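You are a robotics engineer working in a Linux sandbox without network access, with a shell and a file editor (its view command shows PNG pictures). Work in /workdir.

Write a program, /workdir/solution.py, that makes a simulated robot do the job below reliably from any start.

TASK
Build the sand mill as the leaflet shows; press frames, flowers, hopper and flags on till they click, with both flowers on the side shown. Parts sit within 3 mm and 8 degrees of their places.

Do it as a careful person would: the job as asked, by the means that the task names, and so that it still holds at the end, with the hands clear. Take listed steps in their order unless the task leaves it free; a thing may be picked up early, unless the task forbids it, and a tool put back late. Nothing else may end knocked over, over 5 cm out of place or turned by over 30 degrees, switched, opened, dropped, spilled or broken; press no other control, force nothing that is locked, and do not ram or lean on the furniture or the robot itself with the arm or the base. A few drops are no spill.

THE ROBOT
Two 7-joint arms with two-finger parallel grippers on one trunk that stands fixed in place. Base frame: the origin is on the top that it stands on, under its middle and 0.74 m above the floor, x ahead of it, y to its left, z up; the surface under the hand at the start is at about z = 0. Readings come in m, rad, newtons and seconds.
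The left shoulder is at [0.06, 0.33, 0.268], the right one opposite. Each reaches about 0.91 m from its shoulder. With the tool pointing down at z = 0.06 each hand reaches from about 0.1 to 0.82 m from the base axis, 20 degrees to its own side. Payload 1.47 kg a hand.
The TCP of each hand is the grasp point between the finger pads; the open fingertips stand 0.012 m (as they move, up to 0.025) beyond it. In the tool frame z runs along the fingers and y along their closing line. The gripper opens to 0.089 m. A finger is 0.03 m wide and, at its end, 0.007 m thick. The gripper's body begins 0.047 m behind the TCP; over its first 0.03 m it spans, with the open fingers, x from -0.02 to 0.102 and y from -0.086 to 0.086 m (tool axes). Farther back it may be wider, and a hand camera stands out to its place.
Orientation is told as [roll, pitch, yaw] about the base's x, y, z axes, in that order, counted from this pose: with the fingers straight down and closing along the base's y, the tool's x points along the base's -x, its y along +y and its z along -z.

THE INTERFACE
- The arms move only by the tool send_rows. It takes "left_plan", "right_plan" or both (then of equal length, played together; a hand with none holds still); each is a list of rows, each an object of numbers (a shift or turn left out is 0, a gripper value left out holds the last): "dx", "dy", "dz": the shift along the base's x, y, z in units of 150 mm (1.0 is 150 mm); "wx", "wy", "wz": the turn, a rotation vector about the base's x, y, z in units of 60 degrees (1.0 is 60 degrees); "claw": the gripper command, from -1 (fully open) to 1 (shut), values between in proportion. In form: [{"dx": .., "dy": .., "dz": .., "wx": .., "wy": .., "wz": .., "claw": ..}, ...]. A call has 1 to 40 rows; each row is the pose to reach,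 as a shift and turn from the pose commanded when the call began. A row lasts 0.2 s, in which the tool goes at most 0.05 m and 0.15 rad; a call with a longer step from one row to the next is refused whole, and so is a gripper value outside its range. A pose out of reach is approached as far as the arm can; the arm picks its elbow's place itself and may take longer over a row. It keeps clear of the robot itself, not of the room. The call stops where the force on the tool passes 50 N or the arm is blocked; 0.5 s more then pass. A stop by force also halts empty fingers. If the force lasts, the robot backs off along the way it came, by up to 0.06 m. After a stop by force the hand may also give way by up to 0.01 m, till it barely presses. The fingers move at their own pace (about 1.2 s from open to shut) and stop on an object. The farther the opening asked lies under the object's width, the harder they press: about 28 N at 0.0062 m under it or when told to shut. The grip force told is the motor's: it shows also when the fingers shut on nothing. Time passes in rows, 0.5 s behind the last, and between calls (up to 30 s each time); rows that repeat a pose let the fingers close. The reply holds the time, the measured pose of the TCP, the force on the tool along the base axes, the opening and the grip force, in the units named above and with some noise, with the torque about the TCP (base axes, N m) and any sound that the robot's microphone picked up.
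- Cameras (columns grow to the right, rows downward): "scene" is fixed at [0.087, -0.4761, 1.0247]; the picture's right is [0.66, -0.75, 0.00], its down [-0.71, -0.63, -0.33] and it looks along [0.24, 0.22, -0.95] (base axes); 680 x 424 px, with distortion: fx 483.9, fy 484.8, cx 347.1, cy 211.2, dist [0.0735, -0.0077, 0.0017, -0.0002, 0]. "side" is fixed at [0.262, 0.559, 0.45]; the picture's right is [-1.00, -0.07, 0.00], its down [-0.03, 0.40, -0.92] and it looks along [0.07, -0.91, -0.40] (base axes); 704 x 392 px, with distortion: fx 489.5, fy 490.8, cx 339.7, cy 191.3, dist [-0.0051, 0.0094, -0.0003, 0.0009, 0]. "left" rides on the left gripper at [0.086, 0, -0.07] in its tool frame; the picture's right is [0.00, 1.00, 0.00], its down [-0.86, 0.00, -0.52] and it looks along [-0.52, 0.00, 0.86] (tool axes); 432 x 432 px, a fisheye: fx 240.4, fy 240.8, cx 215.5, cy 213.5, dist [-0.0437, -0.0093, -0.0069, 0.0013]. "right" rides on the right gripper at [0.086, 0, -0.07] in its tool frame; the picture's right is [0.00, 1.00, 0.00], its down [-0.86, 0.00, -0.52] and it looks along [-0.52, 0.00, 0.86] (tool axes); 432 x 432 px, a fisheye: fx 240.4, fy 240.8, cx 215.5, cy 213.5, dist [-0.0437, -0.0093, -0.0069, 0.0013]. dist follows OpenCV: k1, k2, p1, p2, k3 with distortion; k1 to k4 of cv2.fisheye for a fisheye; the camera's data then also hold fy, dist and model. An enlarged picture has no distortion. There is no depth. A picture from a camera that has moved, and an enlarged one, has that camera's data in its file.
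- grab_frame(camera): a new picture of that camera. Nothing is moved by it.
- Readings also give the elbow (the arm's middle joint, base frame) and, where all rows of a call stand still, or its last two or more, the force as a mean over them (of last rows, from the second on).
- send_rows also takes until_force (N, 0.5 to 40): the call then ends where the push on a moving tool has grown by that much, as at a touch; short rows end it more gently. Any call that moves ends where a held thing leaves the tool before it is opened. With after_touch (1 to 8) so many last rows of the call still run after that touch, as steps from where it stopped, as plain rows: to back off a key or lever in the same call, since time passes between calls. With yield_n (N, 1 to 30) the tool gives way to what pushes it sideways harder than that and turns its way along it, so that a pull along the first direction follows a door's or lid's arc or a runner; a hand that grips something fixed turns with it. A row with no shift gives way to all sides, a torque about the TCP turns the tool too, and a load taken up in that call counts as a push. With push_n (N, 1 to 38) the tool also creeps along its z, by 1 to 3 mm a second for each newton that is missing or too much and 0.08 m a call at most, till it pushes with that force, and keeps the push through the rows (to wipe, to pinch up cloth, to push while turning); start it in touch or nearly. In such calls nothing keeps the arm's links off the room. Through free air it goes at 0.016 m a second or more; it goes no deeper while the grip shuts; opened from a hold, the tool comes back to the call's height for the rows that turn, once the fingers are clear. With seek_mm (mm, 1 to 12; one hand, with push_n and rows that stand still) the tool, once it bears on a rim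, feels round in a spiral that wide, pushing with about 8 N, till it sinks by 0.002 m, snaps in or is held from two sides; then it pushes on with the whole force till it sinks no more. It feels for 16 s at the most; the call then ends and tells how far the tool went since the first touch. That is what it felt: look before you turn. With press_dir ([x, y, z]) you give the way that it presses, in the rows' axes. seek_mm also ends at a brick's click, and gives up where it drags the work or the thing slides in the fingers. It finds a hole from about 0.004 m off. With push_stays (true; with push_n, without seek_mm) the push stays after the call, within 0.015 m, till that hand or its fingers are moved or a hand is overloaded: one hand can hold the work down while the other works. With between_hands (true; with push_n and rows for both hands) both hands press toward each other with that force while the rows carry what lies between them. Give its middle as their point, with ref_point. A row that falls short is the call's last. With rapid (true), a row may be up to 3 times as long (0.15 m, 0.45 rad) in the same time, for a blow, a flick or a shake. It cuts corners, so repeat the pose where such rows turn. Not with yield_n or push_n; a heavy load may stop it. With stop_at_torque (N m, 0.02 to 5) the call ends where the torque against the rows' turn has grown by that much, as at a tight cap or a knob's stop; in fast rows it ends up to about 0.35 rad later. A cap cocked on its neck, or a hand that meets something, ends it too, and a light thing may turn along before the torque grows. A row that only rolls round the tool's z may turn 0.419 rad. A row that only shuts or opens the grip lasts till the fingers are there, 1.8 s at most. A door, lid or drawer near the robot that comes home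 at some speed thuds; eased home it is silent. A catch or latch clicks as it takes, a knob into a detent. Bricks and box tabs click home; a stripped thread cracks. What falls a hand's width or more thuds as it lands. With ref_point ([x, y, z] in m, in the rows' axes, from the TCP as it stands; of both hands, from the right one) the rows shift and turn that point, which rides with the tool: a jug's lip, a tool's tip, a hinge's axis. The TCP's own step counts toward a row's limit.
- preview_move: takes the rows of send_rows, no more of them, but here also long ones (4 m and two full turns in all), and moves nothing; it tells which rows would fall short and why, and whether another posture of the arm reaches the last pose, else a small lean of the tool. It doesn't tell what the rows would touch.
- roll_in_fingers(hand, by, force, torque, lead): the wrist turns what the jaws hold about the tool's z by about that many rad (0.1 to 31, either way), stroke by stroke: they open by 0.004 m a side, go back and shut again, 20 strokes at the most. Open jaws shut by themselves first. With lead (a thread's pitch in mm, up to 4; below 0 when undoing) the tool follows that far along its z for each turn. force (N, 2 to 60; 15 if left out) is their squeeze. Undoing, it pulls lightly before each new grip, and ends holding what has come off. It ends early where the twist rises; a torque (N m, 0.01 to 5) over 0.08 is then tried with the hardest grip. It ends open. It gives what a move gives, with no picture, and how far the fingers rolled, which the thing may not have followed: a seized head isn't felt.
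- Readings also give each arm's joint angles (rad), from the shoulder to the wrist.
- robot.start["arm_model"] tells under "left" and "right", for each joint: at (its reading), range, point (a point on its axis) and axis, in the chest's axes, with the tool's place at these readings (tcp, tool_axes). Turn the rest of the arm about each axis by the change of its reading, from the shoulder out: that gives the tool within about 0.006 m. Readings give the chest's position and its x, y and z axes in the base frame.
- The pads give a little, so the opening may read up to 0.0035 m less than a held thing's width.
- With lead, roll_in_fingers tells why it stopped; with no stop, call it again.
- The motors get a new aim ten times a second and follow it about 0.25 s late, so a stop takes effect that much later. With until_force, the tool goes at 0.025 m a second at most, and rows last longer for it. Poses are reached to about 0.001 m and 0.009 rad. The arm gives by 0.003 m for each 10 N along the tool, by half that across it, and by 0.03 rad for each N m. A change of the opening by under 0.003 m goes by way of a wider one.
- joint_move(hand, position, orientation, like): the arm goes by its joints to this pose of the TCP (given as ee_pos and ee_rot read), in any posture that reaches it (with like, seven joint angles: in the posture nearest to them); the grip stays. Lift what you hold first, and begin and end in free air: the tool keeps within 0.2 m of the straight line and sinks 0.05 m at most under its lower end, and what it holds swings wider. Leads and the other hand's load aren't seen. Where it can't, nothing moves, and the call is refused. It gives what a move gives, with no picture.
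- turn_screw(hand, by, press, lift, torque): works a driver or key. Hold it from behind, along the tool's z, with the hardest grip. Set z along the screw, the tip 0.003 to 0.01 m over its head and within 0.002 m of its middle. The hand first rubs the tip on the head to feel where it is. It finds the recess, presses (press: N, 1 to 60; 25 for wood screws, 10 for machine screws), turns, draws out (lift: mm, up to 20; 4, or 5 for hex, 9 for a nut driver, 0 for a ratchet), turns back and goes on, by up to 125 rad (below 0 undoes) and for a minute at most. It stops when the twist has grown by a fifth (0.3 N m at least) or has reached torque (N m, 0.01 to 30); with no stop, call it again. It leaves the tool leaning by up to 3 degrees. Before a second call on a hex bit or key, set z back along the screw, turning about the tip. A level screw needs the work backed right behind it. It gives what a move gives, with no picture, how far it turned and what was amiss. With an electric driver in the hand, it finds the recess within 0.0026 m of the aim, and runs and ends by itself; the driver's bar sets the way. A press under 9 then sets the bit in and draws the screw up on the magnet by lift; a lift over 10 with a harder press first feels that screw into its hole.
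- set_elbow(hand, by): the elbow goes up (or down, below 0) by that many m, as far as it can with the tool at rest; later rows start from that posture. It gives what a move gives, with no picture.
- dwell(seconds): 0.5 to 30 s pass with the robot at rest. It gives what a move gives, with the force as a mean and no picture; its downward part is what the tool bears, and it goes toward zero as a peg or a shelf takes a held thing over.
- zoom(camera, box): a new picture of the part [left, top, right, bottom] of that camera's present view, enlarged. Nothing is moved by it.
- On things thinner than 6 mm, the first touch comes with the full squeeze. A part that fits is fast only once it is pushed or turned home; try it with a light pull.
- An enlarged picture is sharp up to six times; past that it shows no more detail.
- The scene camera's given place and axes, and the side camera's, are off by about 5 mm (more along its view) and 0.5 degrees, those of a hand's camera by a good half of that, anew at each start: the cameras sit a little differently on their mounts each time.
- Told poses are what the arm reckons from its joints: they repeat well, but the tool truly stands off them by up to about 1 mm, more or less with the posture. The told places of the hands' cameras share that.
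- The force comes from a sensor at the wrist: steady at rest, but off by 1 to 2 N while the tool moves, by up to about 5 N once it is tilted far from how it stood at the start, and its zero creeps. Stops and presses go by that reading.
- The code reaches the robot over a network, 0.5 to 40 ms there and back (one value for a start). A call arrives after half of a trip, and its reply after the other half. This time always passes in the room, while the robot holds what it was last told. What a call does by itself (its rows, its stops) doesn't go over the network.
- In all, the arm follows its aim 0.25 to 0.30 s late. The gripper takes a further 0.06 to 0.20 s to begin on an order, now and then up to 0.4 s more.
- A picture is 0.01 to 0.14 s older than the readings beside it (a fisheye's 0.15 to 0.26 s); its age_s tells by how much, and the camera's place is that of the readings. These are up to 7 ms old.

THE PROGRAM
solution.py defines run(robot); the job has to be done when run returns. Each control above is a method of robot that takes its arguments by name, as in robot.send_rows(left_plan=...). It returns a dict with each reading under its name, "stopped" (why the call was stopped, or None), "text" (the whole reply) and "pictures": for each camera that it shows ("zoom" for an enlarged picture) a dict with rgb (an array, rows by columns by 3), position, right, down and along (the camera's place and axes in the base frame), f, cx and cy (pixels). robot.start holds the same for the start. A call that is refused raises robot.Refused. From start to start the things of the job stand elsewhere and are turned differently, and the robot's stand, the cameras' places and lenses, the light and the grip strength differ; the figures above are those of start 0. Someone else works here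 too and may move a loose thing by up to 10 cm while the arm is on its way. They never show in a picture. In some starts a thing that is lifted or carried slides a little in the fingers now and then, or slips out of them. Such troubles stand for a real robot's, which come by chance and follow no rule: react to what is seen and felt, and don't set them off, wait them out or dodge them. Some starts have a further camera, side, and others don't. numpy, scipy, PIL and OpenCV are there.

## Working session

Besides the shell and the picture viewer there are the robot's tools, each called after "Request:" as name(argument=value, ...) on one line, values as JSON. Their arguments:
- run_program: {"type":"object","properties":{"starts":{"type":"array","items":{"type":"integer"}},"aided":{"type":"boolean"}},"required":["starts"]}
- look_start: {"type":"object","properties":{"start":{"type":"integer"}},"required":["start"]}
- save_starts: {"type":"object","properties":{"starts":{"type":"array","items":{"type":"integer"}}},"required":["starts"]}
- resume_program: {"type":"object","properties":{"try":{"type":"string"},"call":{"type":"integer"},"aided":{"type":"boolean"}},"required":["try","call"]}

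Start 0 reads:
clock: 0.0
left_ee_pos: [0.4626, -0.0115, 0.3196]
left_ee_rot: [0.0, 0.0, 0.0]
left_wrist_force: [0.0, 0.0, 0.0]
left_moment: [0.0, 0.0, 0.0]
left_width: 0.0888
left_finger_force: 0.0
left_joint angles: [0.538, 0.173, 0.185, 1.571, -0.031, 1.401, -2.416]
left_elbow: [0.1419, 0.2702, 0.5481]
right_ee_pos: [0.0662, -0.6236, 0.2636]
right_ee_rot: [0.0, 0.0, 0.0]
right_wrist_force: [0.0, 0.0, 0.0]
right_moment: [0.0, 0.0, 0.0]
right_width: 0.0888
right_finger_force: 0.0
right_joint angles: [-1.475, -0.641, -0.059, 2.501, -0.037, 1.279, 1.628]
right_elbow: [0.0441, -0.1979, 0.5339]
chest position: [0.0001, 0.0, 0.2678]
chest axes: [[1.0, 0.0, 0.0], [0.0, 1.0, 0.0], [0.0, 0.0, 1.0]]
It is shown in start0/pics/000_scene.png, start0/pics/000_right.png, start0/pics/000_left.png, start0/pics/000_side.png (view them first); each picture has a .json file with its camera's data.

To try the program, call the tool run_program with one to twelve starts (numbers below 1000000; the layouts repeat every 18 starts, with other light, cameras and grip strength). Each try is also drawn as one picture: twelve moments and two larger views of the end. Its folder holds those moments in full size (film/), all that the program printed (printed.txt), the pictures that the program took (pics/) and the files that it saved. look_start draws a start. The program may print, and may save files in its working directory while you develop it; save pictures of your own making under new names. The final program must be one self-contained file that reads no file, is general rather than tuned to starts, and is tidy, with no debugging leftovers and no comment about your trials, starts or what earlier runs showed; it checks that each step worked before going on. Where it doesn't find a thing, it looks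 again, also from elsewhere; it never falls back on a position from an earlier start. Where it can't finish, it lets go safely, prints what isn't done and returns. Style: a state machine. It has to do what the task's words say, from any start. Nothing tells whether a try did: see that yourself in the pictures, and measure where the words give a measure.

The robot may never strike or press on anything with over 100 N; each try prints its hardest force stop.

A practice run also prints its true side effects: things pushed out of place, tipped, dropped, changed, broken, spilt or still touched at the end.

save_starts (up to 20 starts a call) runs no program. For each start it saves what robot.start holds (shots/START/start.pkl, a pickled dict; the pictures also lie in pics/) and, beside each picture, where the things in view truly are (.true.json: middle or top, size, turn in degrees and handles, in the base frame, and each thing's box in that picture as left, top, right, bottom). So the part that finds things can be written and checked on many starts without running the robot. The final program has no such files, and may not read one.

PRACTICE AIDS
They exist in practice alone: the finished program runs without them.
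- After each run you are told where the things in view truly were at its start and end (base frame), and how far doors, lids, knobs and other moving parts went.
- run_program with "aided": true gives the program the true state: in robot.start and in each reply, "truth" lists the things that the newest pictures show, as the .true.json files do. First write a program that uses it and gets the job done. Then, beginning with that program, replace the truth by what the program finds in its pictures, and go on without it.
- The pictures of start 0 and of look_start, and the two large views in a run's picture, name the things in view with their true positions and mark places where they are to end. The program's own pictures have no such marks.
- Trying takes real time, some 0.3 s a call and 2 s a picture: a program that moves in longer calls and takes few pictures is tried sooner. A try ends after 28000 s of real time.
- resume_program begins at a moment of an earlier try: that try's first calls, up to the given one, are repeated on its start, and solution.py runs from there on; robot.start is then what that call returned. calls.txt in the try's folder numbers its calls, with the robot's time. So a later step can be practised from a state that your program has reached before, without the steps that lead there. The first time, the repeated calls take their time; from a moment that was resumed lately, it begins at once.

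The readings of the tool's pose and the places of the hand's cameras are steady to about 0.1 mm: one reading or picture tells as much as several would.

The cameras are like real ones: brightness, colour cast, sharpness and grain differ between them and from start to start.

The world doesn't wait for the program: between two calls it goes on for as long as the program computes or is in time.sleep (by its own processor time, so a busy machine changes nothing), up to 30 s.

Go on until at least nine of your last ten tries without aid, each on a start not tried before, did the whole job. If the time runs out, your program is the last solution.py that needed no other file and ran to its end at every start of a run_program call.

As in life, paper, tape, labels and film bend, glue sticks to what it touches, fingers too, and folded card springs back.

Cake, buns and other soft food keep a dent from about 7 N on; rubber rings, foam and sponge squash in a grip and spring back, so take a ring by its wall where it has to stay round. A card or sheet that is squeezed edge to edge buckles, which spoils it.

```bash
cd /workdir; ls -laR . | head -50; cat start0/pics/*.json; nproc; free -g; python3 -V; pip list 2>/dev/null
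```

```text
.:
total 16
drwxr-xr-x  4 agent agent 4096 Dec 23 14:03 .
drwxr-xr-x 22 root  root  4096 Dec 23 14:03 ..
drwxr-xr-x  2 agent agent 4096 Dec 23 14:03 pics
drwxr-xr-x  3 agent agent 4096 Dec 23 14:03 start0

./pics:
total 8
drwxr-xr-x 2 agent agent 4096 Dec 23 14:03 .
drwxr-xr-x 4 agent agent 4096 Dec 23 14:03 ..

./start0:
total 12
drwxr-xr-x 3 agent agent 4096 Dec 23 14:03 .
drwxr-xr-x 4 agent agent 4096 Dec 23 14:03 ..
drwxr-xr-x 2 agent agent 4096 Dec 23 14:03 pics

./start0/pics:
total 1396
drwxr-xr-x 2 agent agent   4096 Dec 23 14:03 .
drwxr-xr-x 3 agent agent   4096 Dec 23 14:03 ..
-rw-r--r-- 1 agent agent    275 Jan  1  1970 000_left.json
-rw-r--r-- 1 agent agent 290636 Jan  1  1970 000_left.png
-rw-r--r-- 1 agent agent    277 Jan  1  1970 000_right.json
-rw-r--r-- 1 agent agent 306944 Jan  1  1970 000_right.png
-rw-r--r-- 1 agent agent    277 Jan  1  1970 000_scene.json
-rw-r--r-- 1 agent agent 430361 Jan  1  1970 000_scene.png
-rw-r--r-- 1 agent agent    274 Jan  1  1970 000_side.json
-rw-r--r-- 1 agent agent 372310 Jan  1  1970 000_side.png
{"position": [0.3762, -0.0111, 0.3899], "right": [0.0009, 1.0, -0.0018], "down": [0.8557, 0.0001, 0.5175], "along": [0.5175, -0.0021, -0.8557], "f": 240.4, "cx": 215.5, "cy": 213.5, "fy": 240.8, "dist": [-0.0437, -0.0093, -0.0069, 0.0013], "model": "fisheye", "age_s": 0.165}{"position": [-0.0201, -0.6232, 0.3334], "right": [-0.0001, 1.0, -0.0015], "down": [0.8557, 0.0009, 0.5174], "along": [0.5174, -0.0013, -0.8557], "f": 240.4, "cx": 215.5, "cy": 213.5, "fy": 240.8, "dist": [-0.0437, -0.0093, -0.0069, 0.0013], "model": "fisheye", "age_s": 0.203}{"position": [0.087, -0.4761, 1.0247], "right": [0.6612, -0.7502, 0.0], "down": [-0.7094, -0.6252, -0.3255], "along": [0.2442, 0.2152, -0.9455], "f": 483.9, "cx": 347.1,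 "cy": 211.2, "fy": 484.8, "dist": [0.0735, -0.0077, 0.0017, -0.0002, 0], "model": "radial", "age_s": 0.017}{"position": [0.262, 0.559, 0.45], "right": [-0.9972, -0.0743, 0.0], "down": [-0.0295, 0.3968, -0.9174], "along": [0.0681, -0.9149, -0.3979], "f": 489.5, "cx": 339.7, "cy": 191.3, "fy": 490.8, "dist": [-0.0051, 0.0094, -0.0003, 0.0009, 0], "model": "radial", "age_s": 0.029}2
               total        used        free      shared  buff/cache   available
Mem:               3           0           3           0           0           3
Swap:              0           0           0
Python 3.13.15
```

View /workdir/start0/pics/000_scene.png

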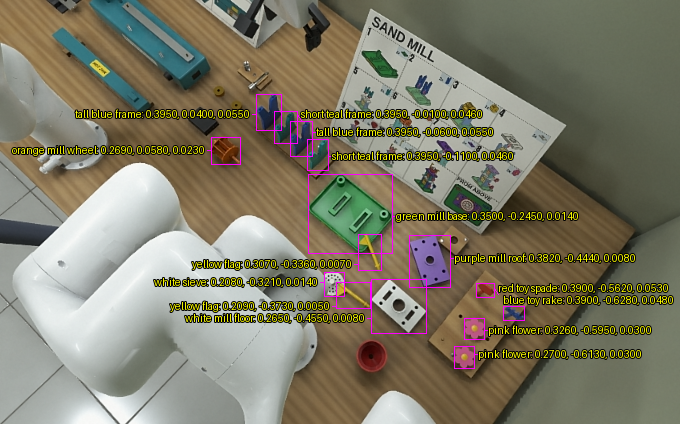

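View /workdir/start0/pics/000_left.png

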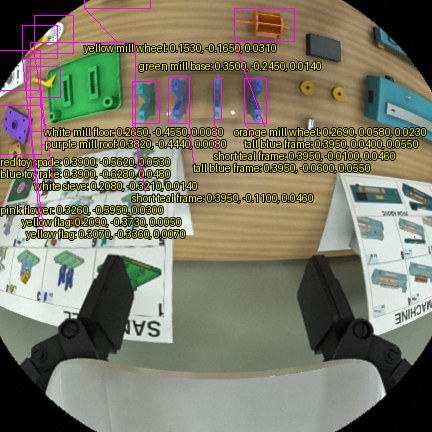

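View /workdir/start0/pics/000_right.png

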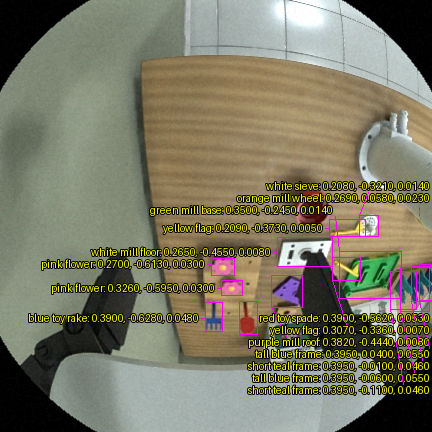

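View /workdir/start0/pics/000_side.png

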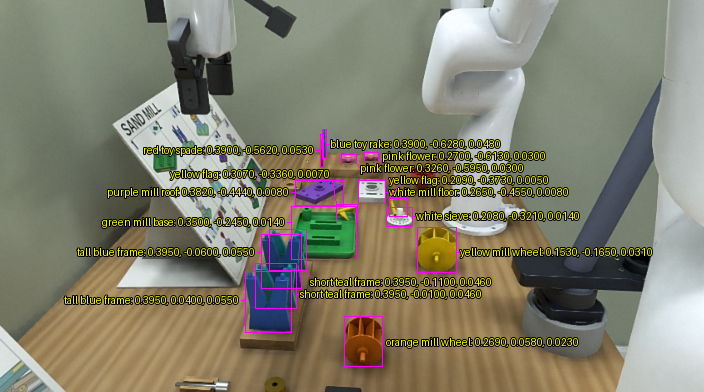

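Request:
save_starts(starts=[0,1,2,3,4,5,6,7,8,9,10,11,12,13,14,15,16,17])

```text
shots/0: start.pkl, pics/000_scene.true.json, pics/000_right.true.json, pics/000_left.true.json, pics/000_side.true.json
shots/1: start.pkl, pics/000_scene.true.json, pics/000_right.true.json, pics/000_left.true.json, pics/000_side.true.json
shots/2: start.pkl, pics/000_scene.true.json, pics/000_right.true.json, pics/000_left.true.json, pics/000_side.true.json
shots/3: start.pkl, pics/000_scene.true.json, pics/000_right.true.json, pics/000_left.true.json, pics/000_side.true.json
shots/4: start.pkl, pics/000_scene.true.json, pics/000_right.true.json, pics/000_left.true.json, pics/000_side.true.json
shots/5: start.pkl, pics/000_scene.true.json, pics/000_right.true.json, pics/000_left.true.json, pics/000_side.true.json
shots/6: start.pkl, pics/000_scene.true.json, pics/000_right.true.json, pics/000_left.true.json, pics/000_side.true.json
shots/7: start.pkl, pics/000_scene.true.json, pics/000_right.true.json, pics/000_left.true.json, pics/000_side.true.json
shots/8: start.pkl, pics/000_scene.true.json, pics/000_right.true.json, pics/000_left.true.json, pics/000_side.true.json
shots/9: start.pkl, pics/000_scene.true.json, pics/000_right.true.json, pics/000_left.true.json, pics/000_side.true.json
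shots/10: start.pkl, pics/000_scene.true.json, pics/000_right.true.json, pics/000_left.true.json, pics/000_side.true.json
shots/11: start.pkl, pics/000_scene.true.json, pics/000_right.true.json, pics/000_left.true.json, pics/000_side.true.json
shots/12: start.pkl, pics/000_scene.true.json, pics/000_right.true.json, pics/000_left.true.json, pics/000_side.true.json
shots/13: start.pkl, pics/000_scene.true.json, pics/000_right.true.json, pics/000_left.true.json, pics/000_side.true.json
shots/14: start.pkl, pics/000_scene.true.json, pics/000_right.true.json, pics/000_left.true.json, pics/000_side.true.json
shots/15: start.pkl, pics/000_scene.true.json, pics/000_right.true.json, pics/000_left.true.json, pics/000_side.true.json
shots/16: start.pkl, pics/000_scene.true.json, pics/000_right.true.json, pics/000_left.true.json, pics/000_side.true.json
shots/17: start.pkl, pics/000_scene.true.json, pics/000_right.true.json, pics/000_left.true.json, pics/000_side.true.json
```

```bash
cd /workdir; ls -R shots | head -40; cat shots/0/pics/*scene.true.json; which gcc g++ cc; python3 -c "
import numpy, scipy, cv2, PIL; print(numpy.__version__, scipy.__version__, cv2.__version__, PIL.__version__)
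import pkgutil; print([m.name for m in pkgutil.iter_modules() if 'site-packages' in str(m.module_finder)])"
```

```text
shots:
0
1
10
11
12
13
14
15
16
17
2
3
4
5
6
7
8
9

shots/0:
pics
start.pkl

shots/0/pics:
000_left.json
000_left.png
000_left.true.json
000_right.json
000_right.png
000_right.true.json
000_scene.json
000_scene.png
000_scene.true.json
000_side.json
000_side.png
000_side.true.json

shots/1:
pics
{"time_s": 0.0, "things": [{"name": "green mill base", "centre": [0.35, -0.245, 0.014], "size": [0.16, 0.115, 0.028], "yaw": -89.0, "tilt": 0, "foot_top_z": [0.0, 0.028], "box": [308, 174, 392, 253]}, {"name": "white mill floor", "centre": [0.265, -0.455, 0.008], "size": [0.1, 0.058, 0.016], "yaw": -90.0, "tilt": 0, "foot_top_z": [0.0, 0.016], "box": [371, 279, 426, 333]}, {"name": "purple mill roof", "centre": [0.382, -0.444, 0.008], "size": [0.1, 0.058, 0.016], "yaw": 57.0, "tilt": 0, "foot_top_z": [0.0, 0.016], "box": [409, 235, 450, 287]}, {"name": "yellow mill wheel", "centre": [0.153, -0.165, 0.031], "size": [0.064, 0.062, 0.083], "yaw": 173.0, "tilt": 90, "foot_top_z": [-0.007, 0.069]}, {"name": "orange mill wheel", "centre": [0.269, 0.058, 0.023], "size": [0.048, 0.047, 0.083], "yaw": 180.0, "tilt": 90, "foot_top_z": [-0.005, 0.052], "box": [211, 137, 240, 164]}, {"name": "red toy spade", "centre": [0.39, -0.562, 0.053], "size": [0.03, 0.008, 0.098], "yaw": -90.0, "tilt": 0, "foot_top_z": [0.004, 0.102], "box": [476, 283, 494, 297]}, {"name": "blue toy rake", "centre": [0.39, -0.628, 0.048], "size": [0.032, 0.008, 0.088], "yaw": -90.0, "tilt": 0, "foot_top_z": [0.004, 0.092], "box": [503, 306, 524, 320]}, {"name": "white sieve", "centre": [0.208, -0.321, 0.014], "size": [0.05, 0.049, 0.028], "yaw": -178.0, "tilt": 0, "foot_top_z": [0.0, 0.028], "box": [324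, 272, 344, 296]}, {"name": "tall blue frame", "centre": [0.395, 0.04, 0.055], "size": [0.008, 0.056, 0.097], "yaw": -90.0, "tilt": 0, "foot_top_z": [0.006, 0.103], "box": [256, 94, 281, 130]}, {"name": "short teal frame", "centre": [0.395, -0.01, 0.046], "size": [0.008, 0.056, 0.079], "yaw": -90.0, "tilt": 0, "foot_top_z": [0.006, 0.085], "box": [274, 111, 297, 143]}, {"name": "tall blue frame", "centre": [0.395, -0.06, 0.055], "size": [0.008, 0.056, 0.097], "yaw": -90.0, "tilt": 0, "foot_top_z": [0.006, 0.103], "box": [290, 121, 312, 156]}, {"name": "short teal frame", "centre": [0.395, -0.11, 0.046], "size": [0.008, 0.056, 0.079], "yaw": -90.0, "tilt": 0, "foot_top_z": [0.006, 0.085], "box": [307, 139, 328, 170]}, {"name": "pink flower", "centre": [0.326, -0.595, 0.03], "size": [0.04, 0.037, 0.015], "yaw": -84.0, "tilt": 0, "foot_top_z": [0.022, 0.037], "box": [464, 318, 484, 339]}, {"name": "yellow flag", "centre": [0.209, -0.373, 0.005], "size": [0.011, 0.032, 0.081], "yaw": 18.0, "tilt": 89, "foot_top_z": [-0.003, 0.014], "box": [336, 282, 370, 308]}, {"name": "pink flower", "centre": [0.27, -0.613, 0.03], "size": [0.04, 0.037, 0.015], "yaw": -90.0, "tilt": 0, "foot_top_z": [0.022, 0.037], "box": [454, 346, 474, 368]}, {"name": "yellow flag", "centre": [0.307, -0.336, 0.007], "size": [0.011, 0.032, 0.081], "yaw": -8.0, "tilt": 76, "foot_top_z": [-0.016, 0.031], "box": [358, 234, 381, 270]}]}2.3.5 1.16.1 4.12.0 12.3.0
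['OpenGL', 'PIL', 'absl', 'etils', 'fsspec', 'glfw', 'importlib_resources', 'mujoco', 'numpy', 'scipy', 'typing_extensions', 'zipp']which: no gcc in (/usr/local/sbin:/usr/local/bin:/usr/sbin:/usr/bin:/sbin:/bin)
which: no g++ in (/usr/local/sbin:/usr/local/bin:/usr/sbin:/usr/bin:/sbin:/bin)
which: no cc in (/usr/local/sbin:/usr/local/bin:/usr/sbin:/usr/bin:/sbin:/bin)
```

```bash
cd /workdir; cat > t0.py <<'E'
import pickle, json, numpy as np
from PIL import Image
s=pickle.load(open('shots/0/start.pkl','rb'))
for k,v in s.items():
    if k=='pictures':
        for c,p in v.items(): print(c,{a:(b if a!='rgb' else b.shape) for a,b in p.items()})
    else: print(k,v)
for g in range(3):
    im=Image.new('RGB',(680*2,424*3))
    for i in range(6):
        im.paste(Image.open(f'shots/{g*6+i}/pics/000_scene.png'),((i%2)*680,(i//2)*424))
    im.save(f'm{g}.png')
for i in range(18):
    s=pickle.load(open(f'shots/{i}/start.pkl','rb'))
    print(i,s['left_ee_pos'],s['right_ee_pos'],s['chest position'] if 'chest position' in s else '',[(c,np.round(p['position'],2).tolist()) for c,p in s['pictures'].items() if c in('scene','side')])
E
python3 t0.py
```

```text
stopped None
text clock: 0.0
left_ee_pos: [0.4626, -0.0115, 0.3196]
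left_ee_rot: [0.0, 0.0, 0.0]
left_wrist_force: [0.0, 0.0, 0.0]
left_moment: [0.0, 0.0, 0.0]
left_width: 0.0888
left_finger_force: 0.0
left_joint angles: [0.538, 0.173, 0.185, 1.571, -0.031, 1.401, -2.416]
left_elbow: [0.1419, 0.2702, 0.5481]
right_ee_pos: [0.0662, -0.6236, 0.2636]
right_ee_rot: [0.0, 0.0, 0.0]
right_wrist_force: [0.0, 0.0, 0.0]
right_moment: [0.0, 0.0, 0.0]
right_width: 0.0888
right_finger_force: 0.0
right_joint angles: [-1.475, -0.641, -0.059, 2.501, -0.037, 1.279, 1.628]
right_elbow: [0.0441, -0.1979, 0.5339]
chest position: [0.0001, 0.0, 0.2678]
chest axes: [[1.0, 0.0, 0.0], [0.0, 1.0, 0.0], [0.0, 0.0, 1.0]]
clock 0.0
left_ee_pos [0.4626, -0.0115, 0.3196]
left_ee_rot [0.0, 0.0, 0.0]
left_wrist_force [0.0, 0.0, 0.0]
left_moment [0.0, 0.0, 0.0]
left_width 0.0888
left_finger_force 0.0
left_joint angles [0.538, 0.173, 0.185, 1.571, -0.031, 1.401, -2.416]
left_elbow [0.1419, 0.2702, 0.5481]
right_ee_pos [0.0662, -0.6236, 0.2636]
right_ee_rot [0.0, 0.0, 0.0]
right_wrist_force [0.0, 0.0, 0.0]
right_moment [0.0, 0.0, 0.0]
right_width 0.0888
right_finger_force 0.0
right_joint angles [-1.475, -0.641, -0.059, 2.501, -0.037, 1.279, 1.628]
right_elbow [0.0441, -0.1979, 0.5339]
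chest position [0.0001, 0.0, 0.2678]
chest axes [[1.0, 0.0, 0.0], [0.0, 1.0, 0.0], [0.0, 0.0, 1.0]]
scene {'position': array([ 0.087 , -0.4761,  1.0247]), 'right': array([ 0.6612, -0.7502,  0.    ]), 'down': array([-0.7094, -0.6252, -0.3255]), 'along': array([ 0.2442,  0.2152, -0.9455]), 'f': 483.9, 'cx': 347.1, 'cy': 211.2, 'fy': 484.8, 'dist': array([ 0.0735, -0.0077,  0.0017, -0.0002,  0.    ]), 'model': 'radial', 'age_s': 0.017, 'rgb': (424, 680, 3)}
right {'position': array([-0.0201, -0.6232,  0.3334]), 'right': array([-1.0e-04,  1.0e+00, -1.5e-03]), 'down': array([0.8557, 0.0009, 0.5174]), 'along': array([ 0.5174, -0.0013, -0.8557]), 'f': 240.4, 'cx': 215.5, 'cy': 213.5, 'fy': 240.8, 'dist': array([-0.0437, -0.0093, -0.0069,  0.0013]), 'model': 'fisheye', 'age_s': 0.203, 'rgb': (432, 432, 3)}
left {'position': array([ 0.3762, -0.0111,  0.3899]), 'right': array([ 9.0e-04,  1.0e+00, -1.8e-03]), 'down': array([8.557e-01, 1.000e-04, 5.175e-01]), 'along': array([ 0.5175, -0.0021, -0.8557]), 'f': 240.4, 'cx': 215.5, 'cy': 213.5, 'fy': 240.8, 'dist': array([-0.0437, -0.0093, -0.0069,  0.0013]), 'model': 'fisheye', 'age_s': 0.165, 'rgb': (432, 432, 3)}
side {'position': array([0.262, 0.559, 0.45 ]), 'right': array([-0.9972, -0.0743,  0.    ]), 'down': array([-0.0295,  0.3968, -0.9174]), 'along': array([ 0.0681, -0.9149, -0.3979]), 'f': 489.5, 'cx': 339.7, 'cy': 191.3, 'fy': 490.8, 'dist': array([-0.0051,  0.0094, -0.0003,  0.0009,  0.    ]), 'model': 'radial', 'age_s': 0.029, 'rgb': (392, 704, 3)}
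arm_model {'left': {'at': [0.53756, 0.17209, 0.1857, 1.57132, -0.03194, 1.40115, -2.41606], 'range': [[-3.05433, 3.05433], [-2.02458, 2.05949], [-3.05433, 3.05433], [-0.05236, 3.15905], [-3.05433, 3.05433], [-1.65806, 3.10669], [-3.05433, 3.05433]], 'point': [[0.06, 0.33, 0.0], [0.06, 0.33, 0.0], [0.1031, 0.3043, 0.2887], [0.1418, 0.27, 0.2799], [0.4057, 0.039, 0.2984], [0.4057, 0.039, 0.2984], [0.4625, -0.0114, 0.2014]], 'axis': [[0.0, 0.0, -1.0], [0.512, 0.859, 0.0], [-0.1471, 0.0877, -0.9852], [0.6594, 0.7511, -0.0316], [-0.7372, 0.6543, 0.1687], [0.6638, 0.7479, -0.0001], [0.0, 0.0001, 1.0]], 'slides': [False, False, False, False, False, False, False], 'tcp': [0.4625, -0.0114, 0.0516], 'tool_axes': [[-1.0, 0.0003, 0.0], [0.0003, 1.0, -0.0001], [0.0, -0.0001, -1.0]]}, 'right': {'at': [-1.47463, -0.64036, -0.06004, 2.50106, -0.03752, 1.28002, 1.62926], 'range': [[-3.05433, 3.05433], [-2.02458, 2.05949], [-3.05433, 3.05433], [-0.05236, 3.15905], [-3.05433, 3.05433], [-1.65806, 3.10669], [-3.05433, 3.05433]], 'point': [[0.06, -0.33, 0.0], [0.06, -0.33, 0.0], [0.0432, -0.1558, 0.235], [0.0441, -0.1979, 0.2663], [0.0618, -0.5478, 0.2423], [0.0618, -0.5478, 0.2423], [0.0662, -0.6237, 0.1453]], 'axis': [[0.0, 0.0, 1.0], [0.9954, 0.096, 0.0], [-0.0573, 0.5947, 0.8019], [0.9982, 0.0479, 0.0358], [0.0562, -0.9564, -0.2866], [0.9983, 0.0587, 0.0], [0.0, 0.0, -1.0]], 'slides': [False, False, False, False, False, False, False], 'tcp': [0.0662, -0.6237, -0.0045], 'tool_axes': [[-1.0, -0.0003, 0.0], [-0.0003, 1.0, 0.0], [0.0, 0.0, -1.0]]}}
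0 [0.4626, -0.0115, 0.3196] [0.0662, -0.6236, 0.2636] [0.0001, 0.0, 0.2678] [('scene', [0.09, -0.48, 1.02]), ('side', [0.26, 0.56, 0.45])]
1 [0.4881, 0.1093, 0.2743] [0.4532, -0.3257, 0.257] [0.0002, -0.0, 0.2679] [('scene', [-0.09, 0.03, 0.99]), ('side', [0.52, 0.77, 0.4])]
2 [0.4606, 0.0498, 0.2375] [0.4247, -0.3046, 0.2706] [-0.0, 0.0, 0.2679] [('scene', [-0.01, 0.08, 1.03]), ('side', [0.24, 0.78, 0.48])]
3 [0.3884, 0.0515, 0.2798] [0.4205, -0.3161, 0.2378] [0.0001, 0.0002, 0.2678] [('scene', [-0.06, 0.09, 0.99]), ('side', [0.41, 0.75, 0.4])]
4 [0.3891, -0.0423, 0.3155] [0.367, -0.5307, 0.3306] [0.0001, -0.0001, 0.2679] [('scene', [0.57, -0.04, 1.33]), ('side', [-0.04, 0.12, 0.88])]
5 [0.4483, 0.1144, 0.2671] [0.3883, -0.2514, 0.281] [-0.0, -0.0, 0.2683] [('scene', [0.07, -0.04, 1.0]), ('side', [0.02, 0.75, 0.33])]
6 [0.463, -0.0134, 0.2455] [0.3967, -0.428, 0.3365] [-0.0001, 0.0, 0.2679] [('scene', [0.27, -0.08, 1.12]), ('side', [0.15, 0.69, 0.53])]
7 [0.3905, 0.0309, 0.316] [0.3361, -0.3568, 0.3461] [-0.0001, -0.0001, 0.268] [('scene', [-0.1, -0.01, 0.78]), ('side', [0.26, 0.82, 0.54])]
8 [0.4625, 0.0128, 0.3277] [0.3476, -0.4053, 0.336] [-0.0001, -0.0001, 0.268] [('scene', [0.1, -0.02, 1.03]), ('side', [0.09, 0.72, 0.5])]
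9 [0.3897, 0.0384, 0.3298] [0.3935, -0.3205, 0.3202] [0.0, -0.0001, 0.2679] [('scene', [0.03, 0.12, 0.95]), ('side', [0.2, 0.69, 0.45])]
10 [0.4615, 0.0334, 0.2508] [0.4185, -0.3705, 0.2596] [0.0001, -0.0001, 0.2679] [('scene', [-0.1, -0.01, 0.78]), ('side', [0.17, 0.85, 0.46])]
11 [0.4625, -0.0115, 0.3405] [0.3033, -0.3498, 0.3125] [0.0003, -0.0, 0.268] [('scene', [0.12, 0.04, 0.99]), ('side', [0.2, 0.73, 0.34])]
12 [0.4882, 0.0498, 0.2595] [0.3631, -0.3916, 0.3338] [-0.0002, -0.0002, 0.2681] [('scene', [0.08, 0.05, 1.02]), ('side', [0.62, 0.64, 0.35])]
13 [0.3854, -0.0689, 0.3186] [0.0682, -0.7303, 0.3043] [0.0, -0.0001, 0.2681] [('scene', [0.11, -0.26, 1.02]), ('side', [0.6, 0.35, 0.3])]
14 [0.4546, 0.0838, 0.2518] [0.3813, -0.2619, 0.3149] [-0.0001, 0.0, 0.268] [('scene', [-0.06, -0.01, 1.04]), ('side', [0.46, 1.45, 0.77])]
15 [0.3873, -0.0594, 0.3278] [0.3648, -0.4371, 0.3144] [-0.0, -0.0002, 0.268] [('scene', [0.01, -0.03, 1.05]), ('side', [0.07, 0.71, 0.46])]
16 [0.4617, 0.022, 0.2917] [0.4154, -0.3706, 0.2982] [-0.0, -0.0002, 0.268] [('scene', [0.08, -0.03, 1.02]), ('side', [0.28, 0.74, 0.43])]
17 [0.3899, -0.0366, 0.2855] [0.3721, -0.3527, 0.3377] [0.0, -0.0001, 0.2679] [('scene', [0.13, -0.35, 1.45]), ('side', [0.06, 0.84, 0.34])]
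```

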